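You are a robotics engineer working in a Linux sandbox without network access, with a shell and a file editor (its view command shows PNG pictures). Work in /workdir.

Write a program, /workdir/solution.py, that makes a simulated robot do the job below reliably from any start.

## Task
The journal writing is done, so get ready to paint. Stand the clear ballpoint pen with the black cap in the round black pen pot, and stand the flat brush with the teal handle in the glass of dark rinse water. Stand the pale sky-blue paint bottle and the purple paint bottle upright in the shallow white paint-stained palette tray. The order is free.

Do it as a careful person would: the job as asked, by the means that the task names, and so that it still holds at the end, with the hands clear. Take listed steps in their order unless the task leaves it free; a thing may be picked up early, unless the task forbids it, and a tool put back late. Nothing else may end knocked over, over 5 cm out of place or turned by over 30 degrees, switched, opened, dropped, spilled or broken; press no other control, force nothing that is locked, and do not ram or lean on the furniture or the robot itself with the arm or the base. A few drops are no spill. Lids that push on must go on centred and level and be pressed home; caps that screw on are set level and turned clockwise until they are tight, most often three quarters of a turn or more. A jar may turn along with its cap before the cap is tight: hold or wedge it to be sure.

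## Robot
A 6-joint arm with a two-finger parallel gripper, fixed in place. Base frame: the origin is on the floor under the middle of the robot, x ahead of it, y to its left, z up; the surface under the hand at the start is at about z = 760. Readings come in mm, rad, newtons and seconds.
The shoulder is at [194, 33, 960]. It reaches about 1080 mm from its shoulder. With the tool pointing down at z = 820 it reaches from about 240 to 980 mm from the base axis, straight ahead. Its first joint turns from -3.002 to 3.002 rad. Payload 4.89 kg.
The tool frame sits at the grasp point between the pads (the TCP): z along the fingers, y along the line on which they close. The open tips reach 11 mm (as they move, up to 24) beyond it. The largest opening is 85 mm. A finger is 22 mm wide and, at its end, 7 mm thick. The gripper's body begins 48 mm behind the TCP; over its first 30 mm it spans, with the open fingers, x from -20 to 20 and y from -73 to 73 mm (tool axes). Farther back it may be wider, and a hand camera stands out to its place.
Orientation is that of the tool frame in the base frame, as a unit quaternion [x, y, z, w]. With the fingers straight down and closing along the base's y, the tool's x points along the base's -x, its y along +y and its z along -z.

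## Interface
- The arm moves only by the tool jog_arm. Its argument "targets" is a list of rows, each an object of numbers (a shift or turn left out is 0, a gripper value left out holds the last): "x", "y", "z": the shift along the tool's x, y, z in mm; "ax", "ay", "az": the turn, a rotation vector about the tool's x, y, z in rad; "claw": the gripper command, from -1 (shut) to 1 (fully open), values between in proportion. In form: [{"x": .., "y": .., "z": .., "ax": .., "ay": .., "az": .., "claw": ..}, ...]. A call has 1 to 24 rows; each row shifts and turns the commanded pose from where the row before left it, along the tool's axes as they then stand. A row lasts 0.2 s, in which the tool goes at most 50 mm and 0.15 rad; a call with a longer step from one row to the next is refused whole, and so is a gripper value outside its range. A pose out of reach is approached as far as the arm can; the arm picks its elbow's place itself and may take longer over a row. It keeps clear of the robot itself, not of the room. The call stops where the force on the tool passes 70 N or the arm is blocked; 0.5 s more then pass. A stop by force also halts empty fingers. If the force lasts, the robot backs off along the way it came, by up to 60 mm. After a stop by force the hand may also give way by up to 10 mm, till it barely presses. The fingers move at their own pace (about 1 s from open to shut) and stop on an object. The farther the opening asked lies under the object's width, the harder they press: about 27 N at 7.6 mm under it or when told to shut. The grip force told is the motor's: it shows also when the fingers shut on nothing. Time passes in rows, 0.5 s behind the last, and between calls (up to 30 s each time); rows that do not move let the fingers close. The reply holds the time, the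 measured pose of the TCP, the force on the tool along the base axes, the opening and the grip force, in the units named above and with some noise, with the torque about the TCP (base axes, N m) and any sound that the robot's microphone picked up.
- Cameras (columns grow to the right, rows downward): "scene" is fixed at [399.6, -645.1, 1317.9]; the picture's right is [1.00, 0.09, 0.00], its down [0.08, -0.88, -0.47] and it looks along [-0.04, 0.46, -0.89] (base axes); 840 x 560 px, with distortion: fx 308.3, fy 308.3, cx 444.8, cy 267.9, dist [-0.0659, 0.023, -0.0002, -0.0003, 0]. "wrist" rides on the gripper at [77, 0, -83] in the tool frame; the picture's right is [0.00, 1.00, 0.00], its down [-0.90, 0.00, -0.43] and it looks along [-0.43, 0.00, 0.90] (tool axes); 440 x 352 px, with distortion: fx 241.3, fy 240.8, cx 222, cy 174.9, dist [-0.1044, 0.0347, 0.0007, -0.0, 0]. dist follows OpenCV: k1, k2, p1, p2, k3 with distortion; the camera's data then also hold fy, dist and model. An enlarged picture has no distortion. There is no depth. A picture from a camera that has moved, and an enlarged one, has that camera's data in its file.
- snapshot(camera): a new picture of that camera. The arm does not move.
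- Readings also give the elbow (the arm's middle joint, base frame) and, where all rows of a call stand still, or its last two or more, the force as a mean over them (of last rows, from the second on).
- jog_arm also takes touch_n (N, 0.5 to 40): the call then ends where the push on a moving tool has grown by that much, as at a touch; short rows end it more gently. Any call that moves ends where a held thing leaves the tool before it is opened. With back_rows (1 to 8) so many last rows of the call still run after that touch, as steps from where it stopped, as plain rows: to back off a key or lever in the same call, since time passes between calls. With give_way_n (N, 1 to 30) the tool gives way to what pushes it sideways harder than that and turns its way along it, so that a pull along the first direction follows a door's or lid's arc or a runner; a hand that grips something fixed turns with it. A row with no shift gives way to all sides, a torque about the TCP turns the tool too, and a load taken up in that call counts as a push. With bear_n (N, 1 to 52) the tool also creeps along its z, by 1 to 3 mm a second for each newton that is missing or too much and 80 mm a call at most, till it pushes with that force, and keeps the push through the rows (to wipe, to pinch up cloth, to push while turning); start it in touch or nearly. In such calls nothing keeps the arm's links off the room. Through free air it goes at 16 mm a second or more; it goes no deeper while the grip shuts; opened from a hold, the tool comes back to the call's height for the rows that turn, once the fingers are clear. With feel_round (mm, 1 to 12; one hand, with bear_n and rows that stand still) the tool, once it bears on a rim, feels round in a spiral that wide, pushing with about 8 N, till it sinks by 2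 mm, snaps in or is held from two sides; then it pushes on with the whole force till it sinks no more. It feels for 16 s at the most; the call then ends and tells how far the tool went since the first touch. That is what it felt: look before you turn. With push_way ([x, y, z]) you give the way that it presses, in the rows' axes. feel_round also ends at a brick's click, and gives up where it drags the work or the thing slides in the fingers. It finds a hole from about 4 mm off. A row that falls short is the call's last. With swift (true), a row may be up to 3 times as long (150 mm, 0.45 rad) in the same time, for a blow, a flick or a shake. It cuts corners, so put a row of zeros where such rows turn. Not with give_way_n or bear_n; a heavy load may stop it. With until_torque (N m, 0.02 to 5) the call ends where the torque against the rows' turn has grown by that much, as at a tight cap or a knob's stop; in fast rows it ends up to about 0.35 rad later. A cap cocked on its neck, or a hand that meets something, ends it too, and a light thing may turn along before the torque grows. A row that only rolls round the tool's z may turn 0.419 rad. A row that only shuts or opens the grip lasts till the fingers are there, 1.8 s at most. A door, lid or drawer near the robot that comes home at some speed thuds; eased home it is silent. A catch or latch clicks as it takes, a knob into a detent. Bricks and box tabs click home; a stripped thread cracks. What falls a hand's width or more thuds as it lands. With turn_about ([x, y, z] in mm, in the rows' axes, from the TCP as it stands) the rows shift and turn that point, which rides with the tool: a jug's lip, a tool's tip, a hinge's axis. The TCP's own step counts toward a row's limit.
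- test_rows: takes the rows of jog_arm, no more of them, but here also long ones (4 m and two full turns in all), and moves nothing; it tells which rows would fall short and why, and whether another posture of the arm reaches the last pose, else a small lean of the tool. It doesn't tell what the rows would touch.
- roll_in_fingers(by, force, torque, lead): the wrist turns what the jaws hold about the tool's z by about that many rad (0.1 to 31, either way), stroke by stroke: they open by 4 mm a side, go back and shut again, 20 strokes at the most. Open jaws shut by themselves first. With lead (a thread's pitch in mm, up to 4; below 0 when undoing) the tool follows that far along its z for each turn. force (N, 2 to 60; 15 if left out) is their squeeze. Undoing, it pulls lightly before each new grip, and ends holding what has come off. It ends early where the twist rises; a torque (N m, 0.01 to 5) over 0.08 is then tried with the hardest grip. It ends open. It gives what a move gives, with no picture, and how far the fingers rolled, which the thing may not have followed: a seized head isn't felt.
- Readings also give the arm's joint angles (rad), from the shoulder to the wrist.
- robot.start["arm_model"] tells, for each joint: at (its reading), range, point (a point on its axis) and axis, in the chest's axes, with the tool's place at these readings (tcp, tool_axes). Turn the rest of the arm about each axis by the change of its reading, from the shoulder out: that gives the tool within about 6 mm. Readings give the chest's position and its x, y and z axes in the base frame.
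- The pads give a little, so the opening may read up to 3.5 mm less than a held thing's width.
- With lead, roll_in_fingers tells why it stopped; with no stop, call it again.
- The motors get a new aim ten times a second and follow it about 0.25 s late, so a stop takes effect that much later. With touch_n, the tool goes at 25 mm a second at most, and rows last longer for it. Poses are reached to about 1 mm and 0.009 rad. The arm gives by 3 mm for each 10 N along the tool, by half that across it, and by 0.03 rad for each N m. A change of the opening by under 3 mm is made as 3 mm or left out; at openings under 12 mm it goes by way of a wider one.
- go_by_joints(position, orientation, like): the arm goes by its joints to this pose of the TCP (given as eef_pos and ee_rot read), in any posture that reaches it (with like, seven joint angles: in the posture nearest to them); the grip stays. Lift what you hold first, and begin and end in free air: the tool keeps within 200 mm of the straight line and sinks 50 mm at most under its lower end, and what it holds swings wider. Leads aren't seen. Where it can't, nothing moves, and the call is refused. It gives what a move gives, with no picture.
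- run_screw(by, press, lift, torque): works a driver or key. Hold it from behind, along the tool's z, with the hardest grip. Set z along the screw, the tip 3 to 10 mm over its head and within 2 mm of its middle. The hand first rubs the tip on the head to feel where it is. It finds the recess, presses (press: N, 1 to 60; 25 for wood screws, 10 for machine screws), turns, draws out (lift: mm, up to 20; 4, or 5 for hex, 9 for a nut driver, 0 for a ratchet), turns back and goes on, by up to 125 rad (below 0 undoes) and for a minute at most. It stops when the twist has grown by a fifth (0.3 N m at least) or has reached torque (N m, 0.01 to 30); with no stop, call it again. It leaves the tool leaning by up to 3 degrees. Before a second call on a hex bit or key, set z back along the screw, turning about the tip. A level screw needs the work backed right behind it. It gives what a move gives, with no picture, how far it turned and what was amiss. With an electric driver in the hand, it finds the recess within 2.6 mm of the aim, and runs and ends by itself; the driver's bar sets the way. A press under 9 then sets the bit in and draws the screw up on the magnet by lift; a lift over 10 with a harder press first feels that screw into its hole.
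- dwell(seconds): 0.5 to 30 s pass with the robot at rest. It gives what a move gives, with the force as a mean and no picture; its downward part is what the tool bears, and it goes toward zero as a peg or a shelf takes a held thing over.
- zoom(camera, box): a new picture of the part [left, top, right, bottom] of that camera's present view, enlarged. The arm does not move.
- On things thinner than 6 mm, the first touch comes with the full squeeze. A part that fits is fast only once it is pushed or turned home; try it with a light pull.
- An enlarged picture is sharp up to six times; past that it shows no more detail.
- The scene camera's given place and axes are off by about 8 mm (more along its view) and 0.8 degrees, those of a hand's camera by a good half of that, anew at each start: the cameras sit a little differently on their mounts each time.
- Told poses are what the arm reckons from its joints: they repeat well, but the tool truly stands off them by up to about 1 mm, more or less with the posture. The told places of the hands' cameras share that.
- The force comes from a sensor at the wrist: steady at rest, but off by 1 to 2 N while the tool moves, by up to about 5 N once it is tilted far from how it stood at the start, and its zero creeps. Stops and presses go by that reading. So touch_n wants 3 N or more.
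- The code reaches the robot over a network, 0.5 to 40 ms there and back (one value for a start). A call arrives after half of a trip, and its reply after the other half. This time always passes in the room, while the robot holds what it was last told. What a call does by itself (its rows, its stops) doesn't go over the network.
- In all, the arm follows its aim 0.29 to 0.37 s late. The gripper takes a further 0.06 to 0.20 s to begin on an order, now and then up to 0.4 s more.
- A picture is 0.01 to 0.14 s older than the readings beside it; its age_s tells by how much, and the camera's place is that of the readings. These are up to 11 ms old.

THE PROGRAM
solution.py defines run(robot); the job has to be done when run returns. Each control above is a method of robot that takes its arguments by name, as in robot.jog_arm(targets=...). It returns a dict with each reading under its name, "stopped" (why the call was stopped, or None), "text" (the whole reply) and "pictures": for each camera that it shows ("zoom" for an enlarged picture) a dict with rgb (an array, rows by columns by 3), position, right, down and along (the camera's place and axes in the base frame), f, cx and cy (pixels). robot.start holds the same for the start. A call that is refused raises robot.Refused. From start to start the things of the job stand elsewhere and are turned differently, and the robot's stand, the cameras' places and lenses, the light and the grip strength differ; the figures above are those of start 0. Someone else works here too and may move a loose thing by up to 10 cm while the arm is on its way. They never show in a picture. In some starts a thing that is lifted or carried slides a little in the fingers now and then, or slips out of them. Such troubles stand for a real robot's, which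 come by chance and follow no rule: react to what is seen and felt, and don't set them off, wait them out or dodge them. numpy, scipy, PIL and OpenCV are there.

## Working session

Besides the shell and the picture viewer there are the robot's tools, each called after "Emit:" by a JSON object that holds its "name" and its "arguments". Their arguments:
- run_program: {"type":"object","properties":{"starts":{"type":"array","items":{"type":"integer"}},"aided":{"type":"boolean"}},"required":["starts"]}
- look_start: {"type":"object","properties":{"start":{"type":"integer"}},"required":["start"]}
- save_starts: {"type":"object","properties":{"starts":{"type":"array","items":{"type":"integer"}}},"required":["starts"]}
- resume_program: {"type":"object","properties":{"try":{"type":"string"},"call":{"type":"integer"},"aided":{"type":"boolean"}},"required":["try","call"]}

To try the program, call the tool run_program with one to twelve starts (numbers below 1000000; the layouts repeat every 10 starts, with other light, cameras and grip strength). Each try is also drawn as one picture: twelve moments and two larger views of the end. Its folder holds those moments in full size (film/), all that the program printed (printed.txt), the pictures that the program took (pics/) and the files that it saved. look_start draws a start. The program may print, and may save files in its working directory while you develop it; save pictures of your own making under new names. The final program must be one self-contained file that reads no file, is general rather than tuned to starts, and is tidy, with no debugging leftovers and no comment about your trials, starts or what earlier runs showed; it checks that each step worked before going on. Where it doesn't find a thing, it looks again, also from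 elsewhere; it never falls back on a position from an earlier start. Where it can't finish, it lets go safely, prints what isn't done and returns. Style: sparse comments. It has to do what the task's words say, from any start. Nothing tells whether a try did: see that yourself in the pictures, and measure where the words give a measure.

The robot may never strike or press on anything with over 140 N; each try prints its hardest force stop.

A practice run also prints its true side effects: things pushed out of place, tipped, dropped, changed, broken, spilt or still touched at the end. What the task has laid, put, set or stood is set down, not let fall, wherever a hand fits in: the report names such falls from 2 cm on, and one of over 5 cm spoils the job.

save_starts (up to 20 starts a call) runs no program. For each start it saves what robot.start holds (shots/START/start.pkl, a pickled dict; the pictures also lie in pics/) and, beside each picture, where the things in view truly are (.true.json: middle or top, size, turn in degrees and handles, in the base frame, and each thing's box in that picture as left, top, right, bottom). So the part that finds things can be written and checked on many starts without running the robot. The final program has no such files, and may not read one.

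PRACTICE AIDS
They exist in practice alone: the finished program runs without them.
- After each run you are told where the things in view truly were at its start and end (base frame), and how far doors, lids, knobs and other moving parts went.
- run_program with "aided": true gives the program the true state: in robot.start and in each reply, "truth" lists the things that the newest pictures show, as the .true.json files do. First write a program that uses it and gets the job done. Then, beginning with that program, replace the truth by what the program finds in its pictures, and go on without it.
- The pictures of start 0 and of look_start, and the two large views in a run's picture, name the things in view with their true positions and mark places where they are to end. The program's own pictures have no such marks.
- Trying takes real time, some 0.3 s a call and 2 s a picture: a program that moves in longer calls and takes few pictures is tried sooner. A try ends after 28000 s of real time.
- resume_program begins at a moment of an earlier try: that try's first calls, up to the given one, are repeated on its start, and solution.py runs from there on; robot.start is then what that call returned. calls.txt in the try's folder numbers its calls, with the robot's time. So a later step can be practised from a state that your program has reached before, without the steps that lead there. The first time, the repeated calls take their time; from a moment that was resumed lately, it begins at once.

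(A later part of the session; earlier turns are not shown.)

Emit:
{"name": "run_program", "arguments": {"starts": [320,321,322,323,324,325,326,327,328,329], "aided": true}}

```text
start 320: the program ran to its end; ended at 6820 s after 5514 calls; force stops 0; side effects: none; picture: runs/037_start320/film.png
truly, at the start (base frame, mm): ballpoint pen middle [363.0, -661.0, 768.0], turned -175.0 degrees; pen pot middle [161.0, -467.0, 809.0], turned -179.0 degrees; flat brush middle [14.0, -586.0, 765.0], turned 49.0 degrees; rinse glass middle [424.0, -341.0, 800.0], turned 29.0 degrees; paint bottle middle [867.0, -438.0, 807.0], turned 37.0 degrees; palette tray top [606.0, -57.0, 764.0], turned -112.0 degrees; paint bottle middle [869.0, -473.0, 807.0], turned -73.0 degrees; pen cap middle [295.0, -669.0, 769.0], turned -175.0 degrees
truly, at the end (base frame, mm): ballpoint pen middle [700.0, -376.0, 768.0], turned 74.0 degrees; pen pot middle [161.0, -467.0, 809.0], turned -179.0 degrees; flat brush middle [419.0, -373.0, 844.0], turned 83.0 degrees; rinse glass middle [424.0, -341.0, 800.0], turned 29.0 degrees; paint bottle middle [591.0, -91.0, 808.0], turned 121.0 degrees; paint bottle middle [621.0, -19.0, 808.0], turned -60.0 degrees; paint towel middle [333.0, -798.0, 774.0], its own corners [[364.0, -690.0, 766.0], [353.0, -693.0, 772.0], [343.0, -685.0, 776.0], [368.0, -695.0, 783.0]], 27% lying open; journal front pages middle [585.0, -543.0, 771.0], turned to 180.8 degrees (shut 0.0, open 183.0)
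truly, parts that move: journal front pages turns from 0 (shut) to 183 (open) degrees: 180.8 at the start, 180 to 180.9 on the way, 180.8 at the end; blue paint flip lid turns from 0 (shut) to 150 (open) degrees: -0 at the start, -0 to 0.2 on the way, -0 at the end; pink clip jaw turns from 0 (shut) to 34 (open) degrees: 11.9 at the start, 11.9 to 11.9 on the way, 11.9 at the end; pink paint flip lid turns from 0 (shut) to 150 (open) degrees: -0 at the start, -0 to -0 on the way, -0 at the end; purple paint flip lid turns from 0 (shut) to 150 (open) degrees: -0 at the start, -0 to -0 on the way, -0 at the end; written journal page turns from 0 (shut) to 181 (open) degrees: -0 at the start, -0 to -0 on the way, -0 at the end; stamp case lid turns from 0 (shut) to 175 (open) degrees: -0 at the start, -0 to -0 on the way, -0 at the end; teal paint flip lid turns from 0 (shut) to 150 (open) degrees: -0 at the start, -0 to -0 on the way, -0 at the end
the brush was not found
the pot was not found
there is no way for the arm
the pot was not found
the pot was not found
the pot was not found
the pot was not found
the pot was not found
the pot was not found
the pot was not found
the pot was not found
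the pot was not found
the pot was not found
the pot was not found
the pot was not found
the pot was not found
the pot was not found
the pot was not found
the pot was not found
the pot was not found
the pot was not found
the pot was not found
Not done: the pen is not standing in the pot.

start 321: the program ran to its end; ended at 357 s after 254 calls; force stops 0; side effects: none; picture: runs/037_start321/film.png
truly, at the start (base frame, mm): ballpoint pen middle [327.0, -696.0, 768.0], turned -175.0 degrees; pen pot middle [45.0, -702.0, 809.0], turned -79.0 degrees; flat brush middle [148.0, -469.0, 765.0], turned -25.0 degrees; rinse glass middle [385.0, -358.0, 800.0], turned -10.0 degrees; paint bottle middle [832.0, -474.0, 807.0], turned 37.0 degrees; palette tray top [574.0, -59.0, 764.0], turned 139.0 degrees; paint bottle middle [833.0, -508.0, 807.0], turned -73.0 degrees; palette tray middle [574.0, -59.0, 769.0], turned 139.0 degrees
truly, at the end (base frame, mm): ballpoint pen middle [40.0, -699.0, 822.0], turned 131.0 degrees; pen pot middle [45.0, -702.0, 809.0], turned -79.0 degrees; flat brush middle [377.0, -388.0, 844.0], turned 77.0 degrees; rinse glass middle [385.0, -358.0, 800.0], turned -10.0 degrees; paint bottle middle [604.0, -84.0, 808.0], turned 65.0 degrees; paint bottle middle [546.0, -33.0, 808.0], turned -36.0 degrees; pen cap middle [3.0, -684.0, 878.0], turned 131.0 degrees; kraft art board middle [90.0, -875.0, 761.0], turned -42.0 degrees; paint towel middle [298.0, -834.0, 774.0], its own corners [[329.0, -726.0, 766.0], [318.0, -728.0, 772.0], [307.0, -720.0, 776.0], [332.0, -731.0, 783.0]], 27% lying open; wooden stamp middle [-10.0, -1008.0, 773.0], turned -138.0 degrees; wooden stamp middle [43.0, -1061.0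, 773.0], turned -131.0 degrees
truly, parts that move: journal front pages turns from 0 (shut) to 183 (open) degrees: 180.8 at the start, 180.8 to 180.8 on the way, 180.8 at the end; blue paint flip lid turns from 0 (shut) to 150 (open) degrees: -0 at the start, -0 to 0.1 on the way, -0 at the end; pink paint flip lid turns from 0 (shut) to 150 (open) degrees: -0 at the start, -0 to -0 on the way, -0 at the end; pink clip jaw turns from 0 (shut) to 34 (open) degrees: 11.9 at the start, 11.9 to 11.9 on the way, 11.9 at the end; purple paint flip lid turns from 0 (shut) to 150 (open) degrees: -0 at the start, -0 to 0.1 on the way, -0 at the end; written journal page turns from 0 (shut) to 181 (open) degrees: -0 at the start, -0 to -0 on the way, -0 at the end; stamp case lid turns from 0 (shut) to 175 (open) degrees: -0 at the start, -0 to -0 on the way, -0 at the end
Done: the pen, the brush and both bottles are in their places.

start 322: the program ran to its end; ended at 357 s after 255 calls; force stops 0; side effects: none; picture: runs/037_start322/film.png
truly, at the start (base frame, mm): ballpoint pen middle [724.0, -261.0, 768.0], turned -130.0 degrees; pen pot middle [455.0, -536.0, 809.0], turned 73.0 degrees; flat brush middle [494.0, -277.0, 765.0], turned -174.0 degrees; rinse glass middle [417.0, -156.0, 800.0], turned 93.0 degrees; paint bottle middle [923.0, 253.0, 807.0], turned 82.0 degrees; palette tray top [449.0, 186.0, 764.0], turned -106.0 degrees; paint bottle middle [949.0, 230.0, 807.0], turned -28.0 degrees; palette tray middle [449.0, 186.0, 769.0], turned -106.0 degrees; pebble picture offcut middle [650.0, 315.0, 764.0], its own corners [[632.0, 327.0, 764.0], [629.0, 311.0, 764.0], [668.0, 303.0, 763.0], [671.0, 319.0, 764.0]],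 100% lying open
truly, at the end (base frame, mm): ballpoint pen middle [449.0, -537.0, 822.0], turned -163.0 degrees; pen pot middle [455.0, -536.0, 809.0], turned 73.0 degrees; flat brush middle [441.0, -135.0, 844.0], turned -137.0 degrees; rinse glass middle [417.0, -156.0, 800.0], turned 93.0 degrees; paint bottle middle [458.0, 222.0, 808.0], turned 159.0 degrees; paint bottle middle [438.0, 149.0, 808.0], turned 94.0 degrees; pen cap middle [411.0, -549.0, 878.0], turned -163.0 degrees; kraft art board middle [682.0, -555.0, 761.0], turned 3.0 degrees; wooden stamp middle [705.0, -720.0, 773.0], turned -93.0 degrees; wooden stamp middle [780.0, -720.0, 773.0], turned -86.0 degrees; paint towel middle [800.0, -379.0, 774.0], its own corners [[745.0, -281.0, 766.0], [740.0, -290.0, 772.0], [727.0, -292.0, 776.0], [752.0, -282.0, 783.0]], 27% lying open
truly, parts that move: journal front pages turns from 0 (shut) to 183 (open) degrees: 180.8 at the start, 180.8 to 180.8 on the way, 180.8 at the end; blue paint flip lid turns from 0 (shut) to 150 (open) degrees: -0 at the start, -0 to 0.3 on the way, 0 at the end; purple paint flip lid turns from 0 (shut) to 150 (open) degrees: -0 at the start, -0 to 0.2 on the way, -0 at the end; pink paint flip lid turns from 0 (shut) to 150 (open) degrees: -0 at the start, -0 to -0 on the way, -0 at the end; pink clip jaw turns from 0 (shut) to 34 (open) degrees: 11.9 at the start, 11.9 to 11.9 on the way, 11.9 at the end; written journal page turns from 0 (shut) to 181 (open) degrees: -0 at the start, -0 to -0 on the way, -0 at the end; stamp case lid turns from 0 (shut) to 175 (open) degrees: -0 at the start, -0 to -0 on the way, -0 at the end; blank journal page turns from 0 (shut) to 181 (open) degrees: -0 at the start, -0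 to -0 on the way, -0 at the end
Done: the pen, the brush and both bottles are in their places.

start 323: the program ran to its end; ended at 422 s after 310 calls; force stops 0; side effects: none; picture: runs/037_start323/film.png
truly, at the start (base frame, mm): ballpoint pen middle [674.0, -311.0, 768.0], turned -130.0 degrees; pen pot middle [538.0, -468.0, 811.0], turned 95.0 degrees; flat brush middle [337.0, -472.0, 765.0], turned 104.0 degrees; rinse glass middle [511.0, -118.0, 800.0], turned 74.0 degrees; paint bottle middle [873.0, 203.0, 807.0], turned 82.0 degrees; palette tray top [382.0, 81.0, 764.0], turned 79.0 degrees; paint bottle middle [899.0, 180.0, 807.0], turned -28.0 degrees; pen cap middle [631.0, -365.0, 769.0], turned -130.0 degrees; paint towel middle [750.0, -429.0, 774.0], its own corners [[695.0, -331.0, 766.0], [690.0, -340.0, 772.0], [677.0, -342.0, 776.0], [702.0, -332.0, 783.0]], 27% lying open
truly, at the end (base frame, mm): ballpoint pen middle [531.0, -466.0, 824.0], turned -130.0 degrees; pen pot middle [538.0, -468.0, 811.0], turned 95.0 degrees; flat brush middle [525.0, -89.0, 845.0], turned -118.0 degrees; rinse glass middle [511.0, -118.0, 800.0], turned 74.0 degrees; paint bottle middle [390.0, 118.0, 808.0], turned 60.0 degrees; paint bottle middle [377.0, 44.0, 808.0], turned -76.0 degrees; pen cap middle [490.0, -477.0, 879.0], turned -130.0 degrees; kraft art board middle [632.0, -605.0, 761.0], turned 3.0 degrees; paint towel middle [750.0, -429.0, 774.0], its own corners [[695.0, -331.0, 766.0], [690.0, -340.0, 772.0], [677.0, -342.0, 776.0], [702.0, -332.0, 783.0]], 27% lying open; wooden stamp middle [655.0, -770.0, 773.0], turned -93.0 degrees; wooden stamp middle [730.0, -770.0, 773.0], turned -86.0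 degrees; heat tool switch middle [898.0, -638.0, 812.0], slid to 0.0 (shut 0.0, open 12.0); heat tool middle [874.0, -650.0, 784.0], turned -152.0 degrees
truly, parts that move: journal front pages turns from 0 (shut) to 183 (open) degrees: 180.8 at the start, 180.8 to 180.8 on the way, 180.8 at the end; pink clip jaw turns from 0 (shut) to 34 (open) degrees: 11.9 at the start, 11.9 to 11.9 on the way, 11.9 at the end; blue paint flip lid turns from 0 (shut) to 150 (open) degrees: -0 at the start, -0 to 0.1 on the way, -0 at the end; purple paint flip lid turns from 0 (shut) to 150 (open) degrees: -0 at the start, -0 to -0 on the way, -0 at the end; pink paint flip lid turns from 0 (shut) to 150 (open) degrees: -0 at the start, -0 to -0 on the way, -0 at the end; written journal page turns from 0 (shut) to 181 (open) degrees: -0 at the start, -0 to -0 on the way, -0 at the end; blank journal page turns from 0 (shut) to 181 (open) degrees: -0 at the start, -0 to -0 on the way, -0 at the end; stamp case lid turns from 0 (shut) to 175 (open) degrees: -0 at the start, -0 to -0 on the way, -0 at the end
the brush slipped out of the fingers; looking for it
the brush slipped out of the fingers; looking for it
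Done: the pen, the brush and both bottles are in their places.

start 324: the program ran to its end; ended at 366 s after 251 calls; force stops 0; side effects: none; picture: runs/037_start324/film.png
truly, at the start (base frame, mm): ballpoint pen middle [363.0, -661.0, 768.0], turned -175.0 degrees; pen pot middle [87.0, -699.0, 809.0], turned 104.0 degrees; flat brush middle [81.0, -558.0, 765.0], turned 49.0 degrees; rinse glass middle [270.0, -349.0, 800.0], turned 21.0 degrees; paint bottle middle [867.0, -438.0, 807.0], turned 37.0 degrees; palette tray top [625.0, -34.0, 764.0], turned -84.0 degrees; paint bottle middle [869.0, -473.0, 807.0], turned -73.0 degrees
truly, at the end (base frame, mm): ballpoint pen middle [82.0, -697.0, 823.0], turned 128.0 degrees; pen pot middle [87.0, -699.0, 809.0], turned 104.0 degrees; flat brush middle [297.0, -332.0, 845.0], turned -145.0 degrees; rinse glass middle [270.0, -349.0, 800.0], turned 21.0 degrees; paint bottle middle [630.0, -69.0, 808.0], turned 51.0 degrees; palette tray top [625.0, -34.0, 764.0], turned -84.0 degrees; paint bottle middle [621.0, 10.0, 808.0], turned -46.0 degrees; pen cap middle [45.0, -681.0, 878.0], turned 128.0 degrees; kraft art board middle [125.0, -839.0, 761.0], turned -42.0 degrees; paint towel middle [333.0, -798.0, 774.0], its own corners [[364.0, -690.0, 766.0], [353.0, -693.0, 772.0], [343.0, -685.0, 776.0], [368.0, -695.0, 783.0]], 27% lying open; wooden stamp middle [25.0, -972.0, 773.0], turned -138.0 degrees; wooden stamp middle [78.0, -1025.0, 773.0], turned -131.0 degrees; wooden stamp middle [11.0, -1057.0, 773.0], turned -129.0 degrees; heat tool middle [265.0, -1043.0, 784.0], turned 163.0 degrees
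truly, parts that move: journal front pages turns from 0 (shut) to 183 (open) degrees: 180.8 at the start, 180.8 to 180.8 on the way, 180.8 at the end; blue paint flip lid turns from 0 (shut) to 150 (open) degrees: -0 at the start, -0 to 0.3 on the way, -0 at the end; pink clip jaw turns from 0 (shut) to 34 (open) degrees: 11.9 at the start, 11.9 to 11.9 on the way, 11.9 at the end; pink paint flip lid turns from 0 (shut) to 150 (open) degrees: -0 at the start, -0 to -0 on the way, -0 at the end; purple paint flip lid turns from 0 (shut) to 150 (open) degrees: -0 at the start, -0 to -0 on the way, -0 at the end; written journal page turns from 0 (shut) to 181 (open) degrees: -0 at the start, -0 to -0 on the way, -0 at the end; stamp case lid turns from 0 (shut) to 175 (open) degrees: -0 at the start, -0 to -0 on the way, -0 at the end
Done: the pen, the brush and both bottles are in their places.

start 325: the program ran to its end; ended at 360 s after 249 calls; force stops 0; side effects: none; picture: runs/037_start325/film.png
truly, at the start (base frame, mm): ballpoint pen middle [674.0, -211.0, 768.0], turned -130.0 degrees; pen pot middle [368.0, -457.0, 809.0], turned 174.0 degrees; flat brush middle [391.0, -219.0, 765.0], turned -127.0 degrees; rinse glass middle [490.0, 86.0, 800.0], turned -87.0 degrees; paint bottle middle [873.0, 303.0, 807.0], turned 82.0 degrees; palette tray top [434.0, 318.0, 764.0], turned -82.0 degrees; paint bottle middle [898.0, 280.0, 807.0], turned -28.0 degrees; pen cap middle [631.0, -265.0, 769.0], turned -130.0 degrees; kraft art board middle [632.0, -505.0, 761.0], turned 3.0 degrees
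truly, at the end (base frame, mm): ballpoint pen middle [362.0, -456.0, 822.0], turned 165.0 degrees; pen pot middle [368.0, -457.0, 809.0], turned 174.0 degrees; flat brush middle [493.0, 118.0, 844.0], turned -96.0 degrees; rinse glass middle [490.0, 86.0, 800.0], turned -87.0 degrees; paint bottle middle [429.0, 356.0, 808.0], turned 130.0 degrees; palette tray top [434.0, 318.0, 764.0], turned -82.0 degrees; paint bottle middle [440.0, 281.0, 808.0], turned 85.0 degrees; pen cap middle [322.0, -454.0, 878.0], turned 165.0 degrees; kraft art board middle [632.0, -505.0, 761.0], turned 3.0 degrees; wooden stamp middle [655.0, -670.0, 773.0], turned -93.0 degrees
truly, parts that move: journal front pages turns from 0 (shut) to 183 (open) degrees: 180.8 at the start, 180.8 to 180.8 on the way, 180.8 at the end; written journal page turns from 0 (shut) to 181 (open) degrees: -0 at the start, -0 to -0 on the way, -0 at the end; blank journal page turns from 0 (shut) to 181 (open) degrees: -0 at the start, -0 to -0 on the way, -0 at the end; blue paint flip lid turns from 0 (shut) to 150 (open) degrees: -0 at the start, -0 to 0.2 on the way, -0 at the end; pink paint flip lid turns from 0 (shut) to 150 (open) degrees: -0 at the start, -0 to -0 on the way, -0 at the end; purple paint flip lid turns from 0 (shut) to 150 (open) degrees: -0 at the start, -0 to 0.1 on the way, -0 at the end; pink clip jaw turns from 0 (shut) to 34 (open) degrees: 11.9 at the start, 11.9 to 11.9 on the way, 11.9 at the end; stamp case lid turns from 0 (shut) to 175 (open) degrees: -0 at the start, -0 to -0 on the way, -0 at the end
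Done: the pen, the brush and both bottles are in their places.

start 326: the program ran to its end; ended at 377 s after 269 calls; force stops 0; side effects: none; picture: runs/037_start326/film.png
truly, at the start (base frame, mm): ballpoint pen middle [674.0, -261.0, 768.0], turned -130.0 degrees; pen pot middle [439.0, -506.0, 809.0], turned 111.0 degrees; flat brush middle [559.0, -395.0, 765.0], turned 92.0 degrees; rinse glass middle [540.0, -70.0, 800.0], turned 61.0 degrees; paint bottle middle [873.0, 253.0, 807.0], turned 82.0 degrees; palette tray top [382.0, -22.0, 764.0], turned -86.0 degrees; paint bottle middle [898.0, 230.0, 807.0], turned -28.0 degrees
truly, at the end (base frame, mm): ballpoint pen middle [433.0, -504.0, 823.0], turned -174.0 degrees; pen pot middle [439.0, -506.0, 809.0], turned 111.0 degrees; flat brush middle [524.0, -98.0, 844.0], turned 58.0 degrees; rinse glass middle [540.0, -70.0, 800.0], turned 61.0 degrees; paint bottle middle [386.0, -59.0, 808.0], turned 75.0 degrees; paint bottle middle [380.0, 18.0, 808.0], turned 95.0 degrees; pen cap middle [393.0, -508.0, 879.0], turned -174.0 degrees; kraft art board middle [632.0, -555.0, 761.0], turned 3.0 degrees; wooden stamp middle [655.0, -720.0, 773.0], turned -93.0 degrees; paint towel middle [750.0, -379.0, 774.0], its own corners [[696.0, -281.0, 766.0], [690.0, -290.0, 772.0], [677.0, -292.0, 776.0], [702.0, -282.0, 783.0]], 27% lying open; wooden stamp middle [730.0, -720.0, 773.0], turned -86.0 degrees
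truly, parts that move: journal front pages turns from 0 (shut) to 183 (open) degrees: 180.8 at the start, 180.8 to 180.8 on the way, 180.8 at the end; blue paint flip lid turns from 0 (shut) to 150 (open) degrees: -0 at the start, -0 to 0.2 on the way, -0 at the end; purple paint flip lid turns from 0 (shut) to 150 (open) degrees: -0 at the start, -0 to 0.2 on the way, 0 at the end; pink paint flip lid turns from 0 (shut) to 150 (open) degrees: -0 at the start, -0 to -0 on the way, -0 at the end; pink clip jaw turns from 0 (shut) to 34 (open) degrees: 11.9 at the start, 11.9 to 11.9 on the way, 11.9 at the end; written journal page turns from 0 (shut) to 181 (open) degrees: -0 at the start, -0 to -0 on the way, -0 at the end; stamp case lid turns from 0 (shut) to 175 (open) degrees: -0 at the start, -0 to -0 on the way, -0 at the end; heat tool switch slides from 0 (shut) to 12 (open) mm: 0 at the start, 0 to 0 on the way, 0 at the end
Done: the pen, the brush and both bottles are in their places.

start 327: the program ran to its end; ended at 389 s after 291 calls; force stops 0; side effects: none; picture: runs/037_start327/film.png
truly, at the start (base frame, mm): ballpoint pen middle [624.0, -261.0, 768.0], turned -130.0 degrees; pen pot middle [384.0, -568.0, 809.0], turned -1.0 degrees; flat brush middle [298.0, -370.0, 765.0], turned -75.0 degrees; rinse glass middle [348.0, -79.0, 800.0], turned 60.0 degrees; paint bottle middle [823.0, 253.0, 807.0], turned 82.0 degrees; palette tray top [386.0, 229.0, 764.0], turned -82.0 degrees; paint bottle middle [849.0, 230.0, 807.0], turned -28.0 degrees; pebble picture offcut middle [550.0, 315.0, 764.0], its own corners [[532.0, 327.0, 764.0], [529.0, 311.0, 764.0], [568.0, 303.0, 763.0], [571.0, 319.0, 764.0]],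 100% lying open; cream paper sheet middle [592.0, 362.0, 763.0], its own corners [[521.0, 427.0, 763.0], [514.0, 307.0, 763.0], [663.0, 298.0, 763.0], [671.0, 418.0, 763.0]], 100% lying open; night picture middle [605.0, 359.0, 764.0], its own corners [[585.0, 393.0, 764.0], [575.0, 334.0, 764.0], [624.0, 325.0, 764.0], [635.0, 384.0, 764.0]], 100% lying open; tree picture middle [647.0, 342.0, 765.0], its own corners [[672.0, 411.0, 764.0], [573.0, 335.0, 764.0], [622.0, 272.0, 763.0], [721.0, 348.0, 766.0]], 100% lying open; palette tray middle [386.0, 229.0, 769.0], turned -82.0 degrees; lake picture middle [698.0, 346.0, 765.0], its own corners [[705.0, 403.0, 764.0], [642.0, 332.0, 764.0], [690.0, 289.0, 764.0], [754.0, 359.0, 764.0]], 100% lying open; white art board middle [605.0, 580.0, 761.0], turned -4.0 degrees; grey paper scrap middle [703.0, 345.0, 764.0], its own corners [[671.0, 396.0, 764.0], [665.0, 297.0, 764.0], [735.0, 293.0, 764.0], [741.0, 393.0, 764.0]], 100% lying open; white paper sheet middle [728.0, 347.0, 763.0], its own corners [[686.0, 426.0, 763.0], [651.0, 301.0, 764.0], [771.0, 267.0, 763.0], [806.0, 392.0, 763.0]], 100% lying open
truly, at the end (base frame, mm): ballpoint pen middle [378.0, -566.0, 822.0], turned 157.0 degrees; pen pot middle [384.0, -568.0, 809.0], turned -1.0 degrees; flat brush middle [332.0, -107.0, 844.0], turned 56.0 degrees; rinse glass middle [348.0, -79.0, 800.0], turned 60.0 degrees; paint bottle middle [388.0, 193.0, 808.0], turned 45.0 degrees; palette tray top [386.0, 229.0, 764.0], turned -82.0 degrees; paint bottle middle [383.0, 268.0, 808.0], turned -56.0 degrees; pen cap middle [338.0, -565.0, 878.0], turned 157.0 degrees; kraft art board middle [582.0, -555.0, 761.0], turned 3.0 degrees; wooden stamp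 middle [605.0, -720.0, 773.0], turned -93.0 degrees; wooden stamp middle [680.0, -720.0, 773.0], turned -86.0 degrees; wooden stamp middle [655.0, -790.0, 773.0], turned -84.0 degrees; paint towel middle [700.0, -379.0, 774.0], its own corners [[645.0, -281.0, 766.0], [640.0, -290.0, 772.0], [627.0, -292.0, 776.0], [652.0, -282.0, 783.0]], 27% lying open
truly, parts that move: journal front pages turns from 0 (shut) to 183 (open) degrees: 180.8 at the start, 180.8 to 180.8 on the way, 180.8 at the end; written journal page turns from 0 (shut) to 181 (open) degrees: -0 at the start, -0 to -0 on the way, -0 at the end; pink clip jaw turns from 0 (shut) to 34 (open) degrees: 11.9 at the start, 11.9 to 11.9 on the way, 11.9 at the end; blue paint flip lid turns from 0 (shut) to 150 (open) degrees: -0 at the start, -0 to 0.3 on the way, -0 at the end; purple paint flip lid turns from 0 (shut) to 150 (open) degrees: -0 at the start, -0 to -0 on the way, -0 at the end; pink paint flip lid turns from 0 (shut) to 150 (open) degrees: -0 at the start, -0 to -0 on the way, -0 at the end; stamp case lid turns from 0 (shut) to 175 (open) degrees: -0 at the start, -0 to -0 on the way, -0 at the end; heat tool switch slides from 0 (shut) to 12 (open) mm: 0 at the start, 0 to 0 on the way, 0 at the end
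Done: the pen, the brush and both bottles are in their places.

start 328: the program ran to its end; ended at 381 s after 269 calls; force stops 0; side effects: none; picture: runs/037_start328/film.png
truly, at the start (base frame, mm): ballpoint pen middle [674.0, -311.0, 768.0], turned -130.0 degrees; pen pot middle [367.0, -571.0, 809.0], turned 104.0 degrees; flat brush middle [386.0, -468.0, 765.0], turned 168.0 degrees; rinse glass middle [487.0, -127.0, 800.0], turned 18.0 degrees; paint bottle middle [873.0, 203.0, 807.0], turned 82.0 degrees; palette tray top [439.0, 81.0, 764.0], turned -58.0 degrees; paint bottle middle [898.0, 180.0, 807.0], turned -28.0 degrees; pen cap middle [631.0, -365.0, 769.0], turned -130.0 degrees
truly, at the end (base frame, mm): ballpoint pen middle [361.0, -570.0, 823.0], turned -165.0 degrees; pen pot middle [367.0, -571.0, 809.0], turned 104.0 degrees; flat brush middle [495.0, -158.0, 844.0], turned 105.0 degrees; rinse glass middle [487.0, -127.0, 800.0], turned 18.0 degrees; paint bottle middle [458.0, 53.0, 808.0], turned 89.0 degrees; palette tray top [439.0, 81.0, 764.0], turned -58.0 degrees; paint bottle middle [418.0, 116.0, 808.0], turned -2.0 degrees; pen cap middle [322.0, -567.0, 879.0], turned -165.0 degrees; kraft art board middle [632.0, -605.0, 761.0], turned 3.0 degrees; wooden stamp middle [655.0, -770.0, 773.0], turned -93.0 degrees
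truly, parts that move: journal front pages turns from 0 (shut) to 183 (open) degrees: 180.8 at the start, 180.8 to 180.8 on the way, 180.8 at the end; pink clip jaw turns from 0 (shut) to 34 (open) degrees: 11.9 at the start, 11.9 to 11.9 on the way, 11.9 at the end; blue paint flip lid turns from 0 (shut) to 150 (open) degrees: -0 at the start, -0 to 0.6 on the way, -0 at the end; purple paint flip lid turns from 0 (shut) to 150 (open) degrees: -0 at the start, -0 to 0.5 on the way, 0 at the end; pink paint flip lid turns from 0 (shut) to 150 (open) degrees: -0 at the start, -0 to -0 on the way, -0 at the end; written journal page turns from 0 (shut) to 181 (open) degrees: -0 at the start, -0 to -0 on the way, -0 at the end; blank journal page turns from 0 (shut) to 181 (open) degrees: -0 at the start, -0 to -0 on the way, -0 at the end; stamp case lid turns from 0 (shut) to 175 (open) degrees: -0 at the start, -0 to -0 on the way, -0 at the end
Done: the pen, the brush and both bottles are in their places.

start 329: the program ran to its end; ended at 376 s after 256 calls; force stops 0; side effects: none; picture: runs/037_start329/film.png
truly, at the start (base frame, mm): ballpoint pen middle [624.0, -261.0, 768.0], turned -130.0 degrees; pen pot middle [418.0, -598.0, 809.0], turned -79.0 degrees; flat brush middle [474.0, -198.0, 765.0], turned 78.0 degrees; rinse glass middle [456.0, -27.0, 800.0], turned 55.0 degrees; paint bottle middle [823.0, 253.0, 807.0], turned 82.0 degrees; palette tray top [361.0, 246.0, 764.0], turned -22.0 degrees; paint bottle middle [848.0, 230.0, 807.0], turned -28.0 degrees; pebble picture offcut middle [550.0, 315.0, 764.0], its own corners [[532.0, 327.0, 764.0], [529.0, 311.0, 764.0], [568.0, 303.0, 763.0], [571.0, 319.0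, 764.0]], 100% lying open; cream paper sheet middle [592.0, 363.0, 763.0], its own corners [[521.0, 427.0, 763.0], [514.0, 307.0, 763.0], [663.0, 298.0, 763.0], [671.0, 418.0, 763.0]], 100% lying open; night picture middle [605.0, 359.0, 764.0], its own corners [[585.0, 393.0, 764.0], [575.0, 334.0, 764.0], [624.0, 326.0, 764.0], [635.0, 385.0, 764.0]], 100% lying open; palette tray middle [361.0, 246.0, 769.0], turned -22.0 degrees; tree picture middle [647.0, 342.0, 765.0], its own corners [[672.0, 412.0, 764.0], [573.0, 335.0, 764.0], [621.0, 272.0, 763.0], [720.0, 348.0, 766.0]], 100% lying open; lake picture middle [698.0, 346.0, 765.0], its own corners [[705.0, 403.0, 764.0], [642.0, 332.0, 764.0], [690.0, 289.0, 764.0], [754.0, 359.0, 764.0]], 100% lying open; grey paper scrap middle [703.0, 345.0, 764.0], its own corners [[671.0, 397.0, 764.0], [665.0, 297.0, 764.0], [735.0, 293.0, 764.0], [741.0, 393.0, 764.0]], 100% lying open; blue paint flip lid middle [823.0, 253.0, 859.0], turned to -0.0 degrees (shut 0.0, open 150.0); paint bottle cap middle [823.0, 253.0, 848.0], turned 82.0 degrees
truly, at the end (base frame, mm): ballpoint pen middle [412.0, -598.0, 822.0], turned 162.0 degrees; pen pot middle [418.0, -598.0, 809.0], turned -79.0 degrees; flat brush middle [471.0, 1.0, 844.0], turned -116.0 degrees; rinse glass middle [456.0, -27.0, 800.0], turned 55.0 degrees; paint bottle middle [398.0, 232.0, 808.0], turned 49.0 degrees; palette tray top [361.0, 246.0, 764.0], turned -22.0 degrees; paint bottle middle [326.0, 260.0, 808.0], turned 18.0 degrees; pen cap middle [372.0, -603.0, 878.0], turned 162.0 degrees; kraft art board middle [582.0, -555.0, 761.0], turned 3.0 degrees; wooden stamp middle [605.0, -720.0, 773.0], turned -93.0 degrees; wooden stamp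 middle [680.0, -720.0, 773.0], turned -86.0 degrees; wooden stamp middle [655.0, -790.0, 773.0], turned -84.0 degrees; paint towel middle [700.0, -379.0, 774.0], its own corners [[646.0, -281.0, 766.0], [640.0, -290.0, 772.0], [627.0, -292.0, 776.0], [652.0, -282.0, 783.0]], 27% lying open; wooden stamp middle [730.0, -790.0, 773.0], turned -98.0 degrees
truly, parts that move: blue paint flip lid turns from 0 (shut) to 150 (open) degrees: -0 at the start, -0 to 0.6 on the way, -0 at the end; journal front pages turns from 0 (shut) to 183 (open) degrees: 180.8 at the start, 180.8 to 180.8 on the way, 180.8 at the end; written journal page turns from 0 (shut) to 181 (open) degrees: -0 at the start, -0 to -0 on the way, -0 at the end; pink clip jaw turns from 0 (shut) to 34 (open) degrees: 11.9 at the start, 11.9 to 11.9 on the way, 11.9 at the end; purple paint flip lid turns from 0 (shut) to 150 (open) degrees: -0 at the start, -0 to 0.6 on the way, 0 at the end; pink paint flip lid turns from 0 (shut) to 150 (open) degrees: -0 at the start, -0 to -0 on the way, -0 at the end; stamp case lid turns from 0 (shut) to 175 (open) degrees: -0 at the start, -0 to -0 on the way, -0 at the end; heat tool switch slides from 0 (shut) to 12 (open) mm: 0 at the start, 0 to 0 on the way, 0 at the end
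Done: the pen, the brush and both bottles are in their places.
```

```bash
cd /workdir/runs/037_start320; grep -v '^      ' log.txt | head -120 | cut -c1-200; cat /workdir/dev/pv.py
```

```text
   examine (pot [736.3, -272.0, 857.0, 0.0, 90.0]) -> (0.00 None None)
   examine (pot [111.7, 271.7, 857.0, 0.0, 90.0]) -> (0.00 None None)
   examine (pot [161.1, -467.3, 857.0, 0.0, 90.0]) -> (0.72 [160.7, -467.7, 857.0, 0.0, 90.0] _)
   locate (pot) -> ([160.7, -467.7, 857.0, 0.0, 90.0] _)
   examine (glass [425.5, -341.2, 840.0, 0.0, 90.0]) -> (1.00 [424.2, -340.7, 840.0, 0.0, 90.0] _)
   locate (glass) -> ([424.2, -340.7, 840.0, 0.0, 90.0] _)
>> is_home (blue)
   examine (tray [604.7, -55.8, 777.0, 68.2, 0.0]) -> (0.84 [606.3, -56.3, 777.0, 248.0, 0.0] _)
   locate (tray) -> ([606.3, -56.3, 777.0, 248.0, 0.0] _)
   examine (blue [867.7, -439.9, 851.5, 0.0, 90.0]) -> (0.87 [866.6, -438.0, 851.5, 0.0, 90.0] _)
   locate (blue) -> ([866.6, -438.0, 851.5, 0.0, 90.0] _)
   is_home (blue) -> False
>> pick (blue)
   examine (blue [866.6, -438.0, 851.5, 0.0, 90.0]) -> (0.86 [867.2, -438.1, 851.5, 0.0, 90.0] _)
   locate (blue) -> ([867.2, -438.1, 851.5, 0.0, 90.0] _)
   follow_up blue (0.84 [867.9, -438.0, 851.5, 0.0, 90.0]) ok
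   follow_up blue (0.89 [867.9, -437.2, 851.5, 0.0, 90.0]) ok
   grasp blue final True open 52 cost 0.0 there [ 867.9 -438.   823. ] end [10. -0. 59.]
   pick (blue) -> True
   examine (tray [606.3, -56.3, 777.0, 248.0, 0.0]) -> (0.81 [606.4, -56.6, 777.0, 248.1, 0.0] _)
   locate (tray) -> ([606.4, -56.6, 777.0, 248.1, 0.0] _)
>> stand_bottle (blue [606.4, -56.6, 777.0, 248.1, 0.0] False)
   rate_again (_ tray _) -> 0.69
   stand_bottle (blue [606.4, -56.6, 777.0, 248.1, 0.0] False) -> True
>> is_home (blue)
   examine (tray [606.4, -56.6, 777.0, 248.1, 0.0]) -> (0.82 [606.0, -56.6, 777.0, 68.0, 0.0] _)
   locate (tray) -> ([606.0, -56.6, 777.0, 68.0, 0.0] _)
   examine (blue [591.6, -90.6, 851.5, 0.0, 90.0]) -> (0.83 [591.4, -91.1, 851.5, 0.0, 90.0] _)
   locate (blue) -> ([591.4, -91.1, 851.5, 0.0, 90.0] _)
   is_home (blue) -> True
>> is_home (purple)
   examine (tray [606.0, -56.6, 777.0, 68.0, 0.0]) -> (0.85 [606.4, -57.2, 777.0, 248.0, 0.0] _)
   locate (tray) -> ([606.4, -57.2, 777.0, 248.0, 0.0] _)
   examine (purple [868.5, -473.7, 851.5, 0.0, 90.0]) -> (1.00 [869.3, -471.8, 851.5, 0.0, 90.0] _)
   locate (purple) -> ([869.3, -471.8, 851.5, 0.0, 90.0] _)
   is_home (purple) -> False
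>> pick (purple)
   examine (purple [869.3, -471.8, 851.5, 0.0, 90.0]) -> (1.00 [869.6, -473.4, 851.5, 0.0, 90.0] _)
   locate (purple) -> ([869.6, -473.4, 851.5, 0.0, 90.0] _)
   follow_up purple (0.78 [869.2, -475.4, 851.5, 0.0, 90.0]) ok
   follow_up purple (0.78 [870.7, -470.0, 851.5, 0.0, 90.0]) ok
   grasp purple final True open 52 cost 0.5 there [ 869.2 -475.4  823. ] end [39. -0. 46.]
   pick (purple) -> True
   examine (tray [606.4, -57.2, 777.0, 248.0, 0.0]) -> (0.83 [606.2, -56.7, 777.0, 248.1, 0.0] _)
   locate (tray) -> ([606.2, -56.7, 777.0, 248.1, 0.0] _)
>> stand_bottle (purple [606.2, -56.7, 777.0, 248.1, 0.0] False)
   rate_again (_ tray _) -> 0.55
   stand_bottle (purple [606.2, -56.7, 777.0, 248.1, 0.0] False) -> False
   examine (tray [606.2, -56.7, 777.0, 248.1, 0.0]) -> (0.76 [606.0, -56.7, 777.0, 67.5, 0.0] _)
   locate (tray) -> ([606.0, -56.7, 777.0, 67.5, 0.0] _)
>> stand_bottle (purple [606.0, -56.7, 777.0, 67.5, 0.0] True)
   stand_bottle (purple [606.0, -56.7, 777.0, 67.5, 0.0] True) -> True
>> is_home (purple)
   examine (tray [606.0, -56.7, 777.0, 67.5, 0.0]) -> (0.76 [606.1, -56.9, 777.0, 68.1, 0.0] _)
   locate (tray) -> ([606.1, -56.9, 777.0, 68.1, 0.0] _)
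   examine (purple [621.4, -18.2, 851.5, 0.0, 90.0]) -> (1.00 [621.9, -19.4, 851.5, 0.0, 90.0] _)
   locate (purple) -> ([621.9, -19.4, 851.5, 0.0, 90.0] _)
   is_home (purple) -> True
>> is_home (brush)
   examine (glass [424.2, -340.7, 840.0, 0.0, 90.0]) -> (1.00 [424.8, -341.1, 840.0, 0.0, 90.0] _)
   locate (glass) -> ([424.8, -341.1, 840.0, 0.0, 90.0] _)
   leaning 0.11 with last 
   is_home (brush) -> False
>> pick (brush)
   examine (brush [654.3, -1014.0, 766.0, 291.5, 0.0]) -> (0.00 None None)
   examine (brush [603.7, -491.5, 766.0, 105.4, 0.0]) -> (0.00 None None)
   examine (brush [583.4, -440.2, 766.0, 296.8, 0.0]) -> (0.00 None None)
   examine (brush [607.4, -489.7, 766.0, 113.7, 0.0]) -> (0.00 None None)
  !! locate (brush) Trouble('the brush was not found')
  !! pick (brush) Trouble('the brush was not found')
PRINT the brush was not found
>> is_home (brush)
   examine (glass [424.8, -341.1, 840.0, 0.0, 90.0]) -> (1.00 [424.0, -340.7, 840.0, 0.0, 90.0] _)
   locate (glass) -> ([424.0, -340.7, 840.0, 0.0, 90.0] _)
   leaning 0.12 with last 0.05
   is_home (brush) -> False
>> pick (brush)
   examine (brush [654.3, -1014.0, 766.0, 291.5, 0.0]) -> (0.00 None None)
   examine (brush [603.7, -491.5, 766.0, 105.4, 0.0]) -> (0.00 None None)
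   examine (brush [-53.2, -662.2, 766.0, 42.1, 0.0]) -> (0.86 [14.7, -585.6, 766.0, 49.3, 0.0] _)
   locate (brush) -> ([14.7, -585.6, 766.0, 49.3, 0.0] _)
   follow_up brush (0.90 [15.8, -585.9, 766.0, 48.7, 0.0]) ok
   follow_up brush (0.00 [11.2, -590.3, 766.0, 49.0, 0.0]) LOST
   examine (brush [15.8, -585.9, 766.0, 48.7, 0.0]) -> (0.76 [43.0, -673.6, 766.0, 50.3, 0.0] _)
   examine (brush [41.2, -673.7, 766.0, 49.8, 0.0]) -> (0.80 [43.5, -672.5, 766.0, 50.1, 0.0] _)
   locate (brush) -> ([43.5, -672.5, 766.0, 50.1, 0.0] _)
   follow_up brush (0.82 [44.5, -672.5, 766.0, 49.9, 0.0]) ok
   follow_up brush (0.93 [44.3, -673.3, 766.0, 49.6, 0.0]) ok
   grasp brush final True open 30 cost 0.0 there [  31.6 -687.8  784.9] end [120.   0.  19.]
   pick (brush) -> True
   examine (glass [424.0, -340.7, 840.0, 0.0, 90.0]) -> (0.94 [424.4, -340.5, 840.0, 0.0, 90.0] _)
   locate (glass) -> ([424.4, -340.5, 840.0, 0.0, 90.0] _)
>> stand_stick (brush [424.4, -340.5, 840.0, 0.0, 90.0] False)
   hold brush 120 [118.   0.  18.] -1
   hold brush 120 [121.   0.  12.] -2
   rate_again (_ glass _) -> 1.00
   stand_stick (brush [424.4, -340.5, 840.0, 0.0, 90.0] False) -> True
>> is_home (brush)
   examine (glass [424.4, -340.5, 840.0, 0.0, 90.0]) -> (0.83 [424.4, -341.5, 840.0, 0.0, 90.0] _)
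   locate (glass) -> ([424.4, -341.5, 840.0, 0.0, 90.0] _)
   leaning 1.0 with last 0.05
   leaning 1.0 with last 1.0
   is_home (brush) -> True
>> is_home (pen)
   examine (pot [160.7, -467.7, 857.0, 0.0, 90.0]) -> (0.67 [161.7, -468.2, 857.0, 0.0, 90.0] _)
   locate (pot) -> ([161.7, -468.2, 857.0, 0.0, 90.0] _)
   leaning 0.07 with last 
   is_home (pen) -> False
>> pick (pen)
   examine (pen [363.8, -660.7, 768.0, 3.1, 0.0]) -> (1.00 [363.8, -660.5, 768.0, 4.3, 0.0] _)
   locate (pen) -> ([363.8, -660.5, 768.0, 4.3, 0.0] _)
   follow_up pen (1.00 [363.3, -661.2, 768.0, 4.1, 0.0]) ok
   follow_up pen (1.00 [361.2, -661.5, 768.0, 5.2, 0.0]) ok
   grasp pen final True open 30 cost 0.0 there [ 304.5 -665.5  786.9] end [131.  -0.  19.]
   pick (pen) -> True
   examine (pot [161.7, -468.2, 857.0, 0.0, 90.0]) -> (0.00 None None)
   examine (pot [161.2, -467.4, 857.0, 0.0, 90.0]) -> (0.00 None None)
   examine (pot [42.3, 1.0, 857.0, 0.0, 90.0]) -> (0.00 None None)
   examine (pot [163.6, -465.6, 857.0, 0.0, 90.0]) -> (0.00 None None)
   examine (pot [193.5, 237.1, 857.0, 0.0, 90.0]) -> (0.00 None None)
import sys,pickle,cv2,numpy as np
d=pickle.load(open(f'/workdir/runs/{sys.argv[1]}/views.pkl','rb'))
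ims=[]
for i in map(int,sys.argv[2:]):
    im=cv2.imdecode(d[i]['rgb'],1)[...,::-1]
    im=np.ascontiguousarray((255*(im/255.)**0.7).astype(np.uint8))
    cv2.putText(im,f'#{i}',(5,20),0,0.6,(0,255,255),2); ims.append(im)
n=min(3,len(ims))
while len(ims)%n: ims.append(0*ims[0])
cv2.imwrite('/tmp/m.png',np.vstack([np.hstack(ims[i:i+n]) for i in range(0,len(ims),n)]))
```

View /workdir/runs/037_start320/film.png

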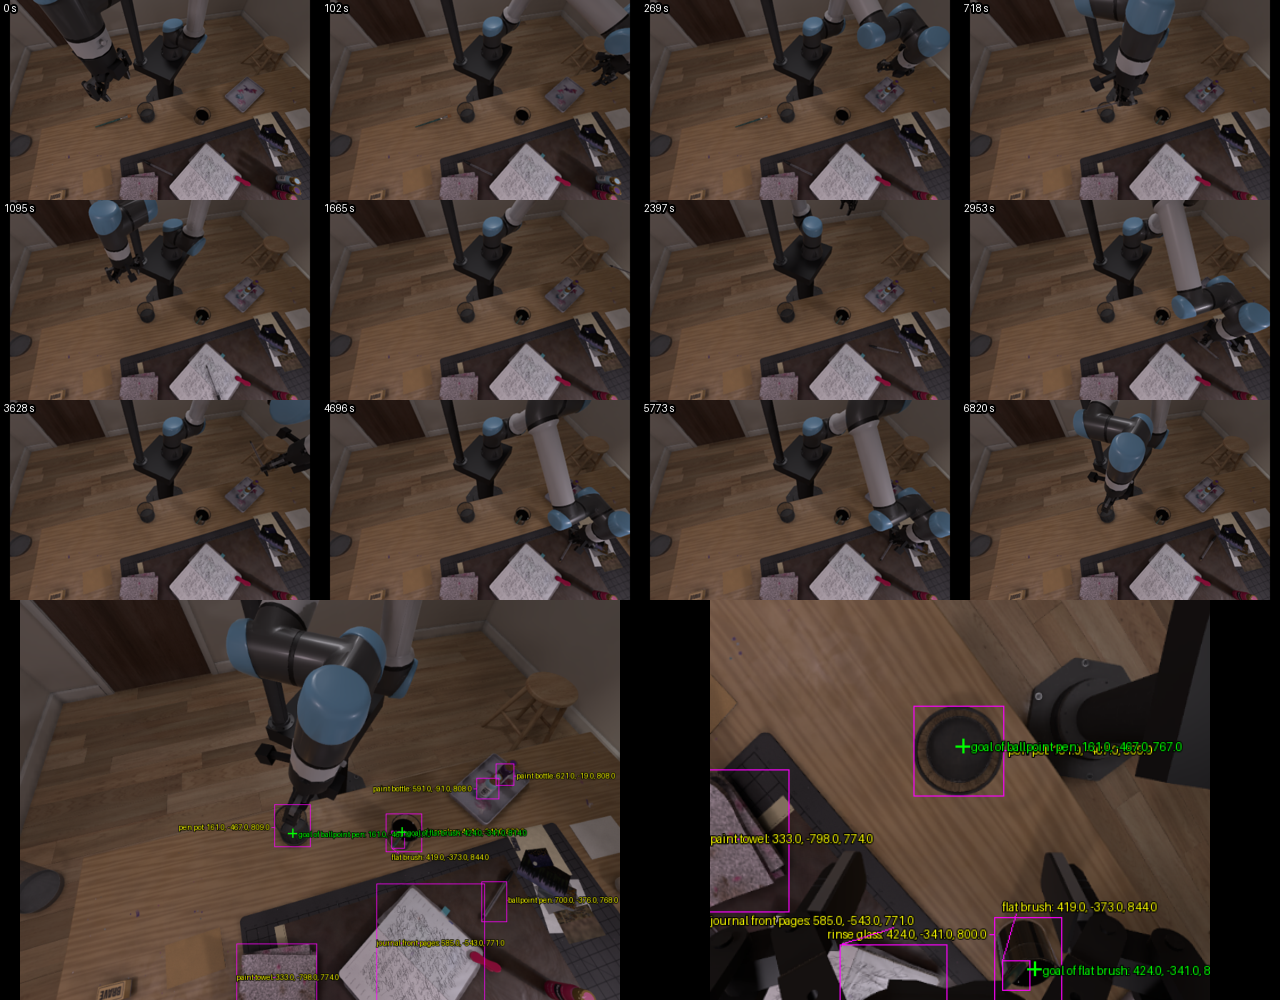

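```bash
cd /workdir/runs/037_start320; grep -n -E 'examine \(pot|#[0-9]+ ' log.txt | awk '/examine/{print prev; print} {prev=$0}' | head -40 | cut -c1-150; sed -n '/pick (pen) -> True/,$p' log.txt | head -40 | cut -c1-170; cat /workdir/dev/rv.py
```

```text
34:      #16 real 84s [  5.   -5.  -10.6]
35:   examine (pot [736.3, -272.0, 857.0, 0.0, 90.0]) -> (0.00 None None)
39:      #18 real 97s [  5.   -5.  -10.6]
40:   examine (pot [111.7, 271.7, 857.0, 0.0, 90.0]) -> (0.00 None None)
42:      #19 real 108s [  4.9  -5.  -10.5]
43:   examine (pot [161.1, -467.3, 857.0, 0.0, 90.0]) -> (0.72 [160.7, -467.7, 857.0, 0.0, 90.0] _)
396:      #130 real 883s 
397:   examine (pot [160.7, -467.7, 857.0, 0.0, 90.0]) -> (0.67 [161.7, -468.2, 857.0, 0.0, 90.0] _)
422:      #135 real 955s 
423:   examine (pot [161.7, -468.2, 857.0, 0.0, 90.0]) -> (0.00 None None)
430:      #139 real 988s 
431:   examine (pot [161.2, -467.4, 857.0, 0.0, 90.0]) -> (0.00 None None)
457:      #152 real 1076s 
458:   examine (pot [42.3, 1.0, 857.0, 0.0, 90.0]) -> (0.00 None None)
462:      #154 real 1093s 
463:   examine (pot [163.6, -465.6, 857.0, 0.0, 90.0]) -> (0.00 None None)
489:      #167 real 1186s 
490:   examine (pot [193.5, 237.1, 857.0, 0.0, 90.0]) -> (0.00 None None)
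494:      #169 real 1200s 
495:   examine (pot [321.8, 92.6, 857.0, 0.0, 90.0]) -> (0.00 None None)
499:      #171 real 1220s 
500:   examine (pot [689.5, -252.8, 857.0, 0.0, 90.0]) -> (0.00 None None)
514:      #173 real 1262s 
515:   examine (pot [736.3, -272.0, 857.0, 0.0, 90.0]) -> (0.00 None None)
519:      #175 real 1278s 
520:   examine (pot [111.7, 271.7, 857.0, 0.0, 90.0]) -> (0.00 None None)
522:      #176 real 1286s 
523:   examine (pot [161.1, -467.3, 857.0, 0.0, 90.0]) -> (0.74 [161.6, -467.0, 857.0, 0.0, 90.0] _)
623:      #218 real 1574s 
624:   examine (pot [161.6, -467.0, 857.0, 0.0, 90.0]) -> (0.66 [161.9, -466.2, 857.0, 0.0, 90.0] _)
798:      #292 real 2063s 
799:   examine (pot [160.4, -467.0, 857.0, 0.0, 90.0]) -> (0.00 None None)
830:      #308 real 2157s 
831:   examine (pot [272.5, 145.4, 857.0, 0.0, 90.0]) -> (0.43 [248.8, 140.2, 857.0, 0.0, 90.0] _)
835:      #310 real 2170s 
836:   examine (pot [743.5, -281.2, 857.0, 0.0, 90.0]) -> (0.00 None None)
840:      #312 real 2183s 
841:   examine (pot [162.6, -467.5, 857.0, 0.0, 90.0]) -> (0.00 None None)
845:      #314 real 2194s 
846:   examine (pot [327.5, -38.7, 857.0, 0.0, 90.0]) -> (0.00 None None)
   pick (pen) -> True
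      t=695.4 p=[264.4, -422.9, 1090.1] a=[-38.0, -14.0, 0.0] w=12.7 g=32.2 F=[-0.3, 0.6, 0.4]  
      #134 real 946s 
      t=699.9 p=[271.2, -484.2, 1091.4] a=[52.0, -14.0, 0.0] w=12.7 g=31.4 F=[-1.1, 1.2, -0.1]  
      #135 real 955s 
   examine (pot [161.7, -468.2, 857.0, 0.0, 90.0]) -> (0.00 None None)
      #136 real 960s 
      t=708.5 p=[209.3, -574.2, 1111.0] a=[-128.0, -14.0, 0.0] w=12.7 g=31.9 F=[-0.3, 0.5, -1.1]  
      #137 real 971s 
      t=713.1 p=[264.1, -424.0, 1090.3] a=[-38.0, -14.0, 0.0] w=12.7 g=31.7 F=[0.0, 0.7, 0.7]  
      #138 real 979s 
      t=717.7 p=[271.0, -482.8, 1090.4] a=[52.0, -14.0, 0.0] w=12.7 g=32.2 F=[-0.5, 1.6, 0.5]  
      #139 real 988s 
   examine (pot [161.2, -467.4, 857.0, 0.0, 90.0]) -> (0.00 None None)
      t=722.9 p=[331.2, -378.7, 1101.4] a=[-68.0, -14.0, 0.0] w=12.7 g=31.5 F=[-0.3, 0.4, 0.3]  
      #140 real 997s 
      t=725.9 p=[449.8, -362.8, 1094.8] a=[-22.0, -22.0, 0.0] w=12.7 g=32.1 F=[0.2, 1.0, 0.1]  
      #141 real 1002s 
      t=729.8 p=[525.3, -55.8, 1100.5] a=[7.0, -14.0, 0.0] w=12.7 g=31.1 F=[-0.3, 0.7, 0.2]  
      #142 real 1008s 
      t=733.8 p=[442.2, 234.9, 1100.6] a=[38.0, -14.0, 0.0] w=12.7 g=31.5 F=[-0.7, 0.5, 0.3]  
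      #143 real 1014s 
      t=738.1 p=[361.9, -105.5, 1189.3] a=[97.0, 42.0, 0.0] w=12.7 g=31.9 F=[0.3, -0.3, -0.3]  
      #144 real 1022s 
      t=742.5 p=[434.6, 260.7, 1189.1] a=[97.0, 42.0, 0.0] w=12.7 g=31.7 F=[0.3, -0.6, -1.1]  
      #145 real 1028s 
      t=745.8 p=[492.0, 54.3, 1190.3] a=[68.0, 42.0, 0.0] w=12.7 g=31.5 F=[1.4, 0.4, -0.4]  
      #146 real 1034s 
      t=749.6 p=[590.7, -203.0, 1190.0] a=[53.0, 42.0, -0.0] w=12.7 g=32.1 F=[0.2, 0.2, -1.8]  
      #147 real 1039s 
      t=753.1 p=[766.0, -122.0, 1120.3] a=[-8.0, 2.0, 0.0] w=12.7 g=31.4 F=[-0.2, 0.1, 0.2]  
      #148 real 1044s 
      t=757.2 p=[624.4, -434.1, 1119.4] a=[-38.0, 2.0, 0.0] w=12.7 g=32.0 F=[0.4, 1.1, 0.2]  
      #149 real 1052s 
      t=759.8 p=[571.0, -517.7, 1119.1] a=[-53.0, 2.0, 0.0] w=12.7 g=32.1 F=[-0.6, 0.7, 0.4]  
      #150 real 1056s 
      t=767.1 p=[174.2, -146.5, 1090.4] a=[-83.0, -38.0, -0.0] w=12.7 g=32.0 F=[1.4, -0.1, -1.0]  
      #151 real 1068s 
      t=771.9 p=[218.8, -87.4, 1091.3] a=[7.0, -38.0, 0.0] w=12.7 g=31.2 F=[-1.0, 1.5, 0.2]  
      #152 real 1076s 
"""Rebuild Views from a run's views.pkl."""
import sys; sys.path.insert(0,'/workdir/dev')
import pickle,cv2,numpy as np,functools
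from eyes import *
@functools.lru_cache(4)
def run(r): return pickle.load(open(f'/workdir/runs/{r}/views.pkl','rb'))
def rv(r,i,free=True):
    d=run(r)[i]; v=View.__new__(View); v.rgb=rgb=cv2.imdecode(d['rgb'],1)
    r_, g, b = np.log(cv2.GaussianBlur(rgb.astype(np.float32), (0, 0), 0.7) + 8).transpose(2, 0, 1)
    v.whole = np.dstack([(r_ + g + b) / 3, r_ - g, g - b]); v.lens,v.axes,v.position=d['lens'],d['axes'],d['position']
    v.free=np.unpackbits(d['free'])[:rgb.shape[0]*rgb.shape[1]].reshape(rgb.shape[:2]).astype(bool)
    v.colours=np.where(v.free[...,None],v.whole,np.float32('nan')) if free else v.whole
    if 'pose' in d: v.pose=d['pose']
    v.extra=d
    return v
```

```bash
cd /workdir/dev; python pv.py 037_start320 19 130 134 135 136 137 138 139 154
```

```text
(no output)
```

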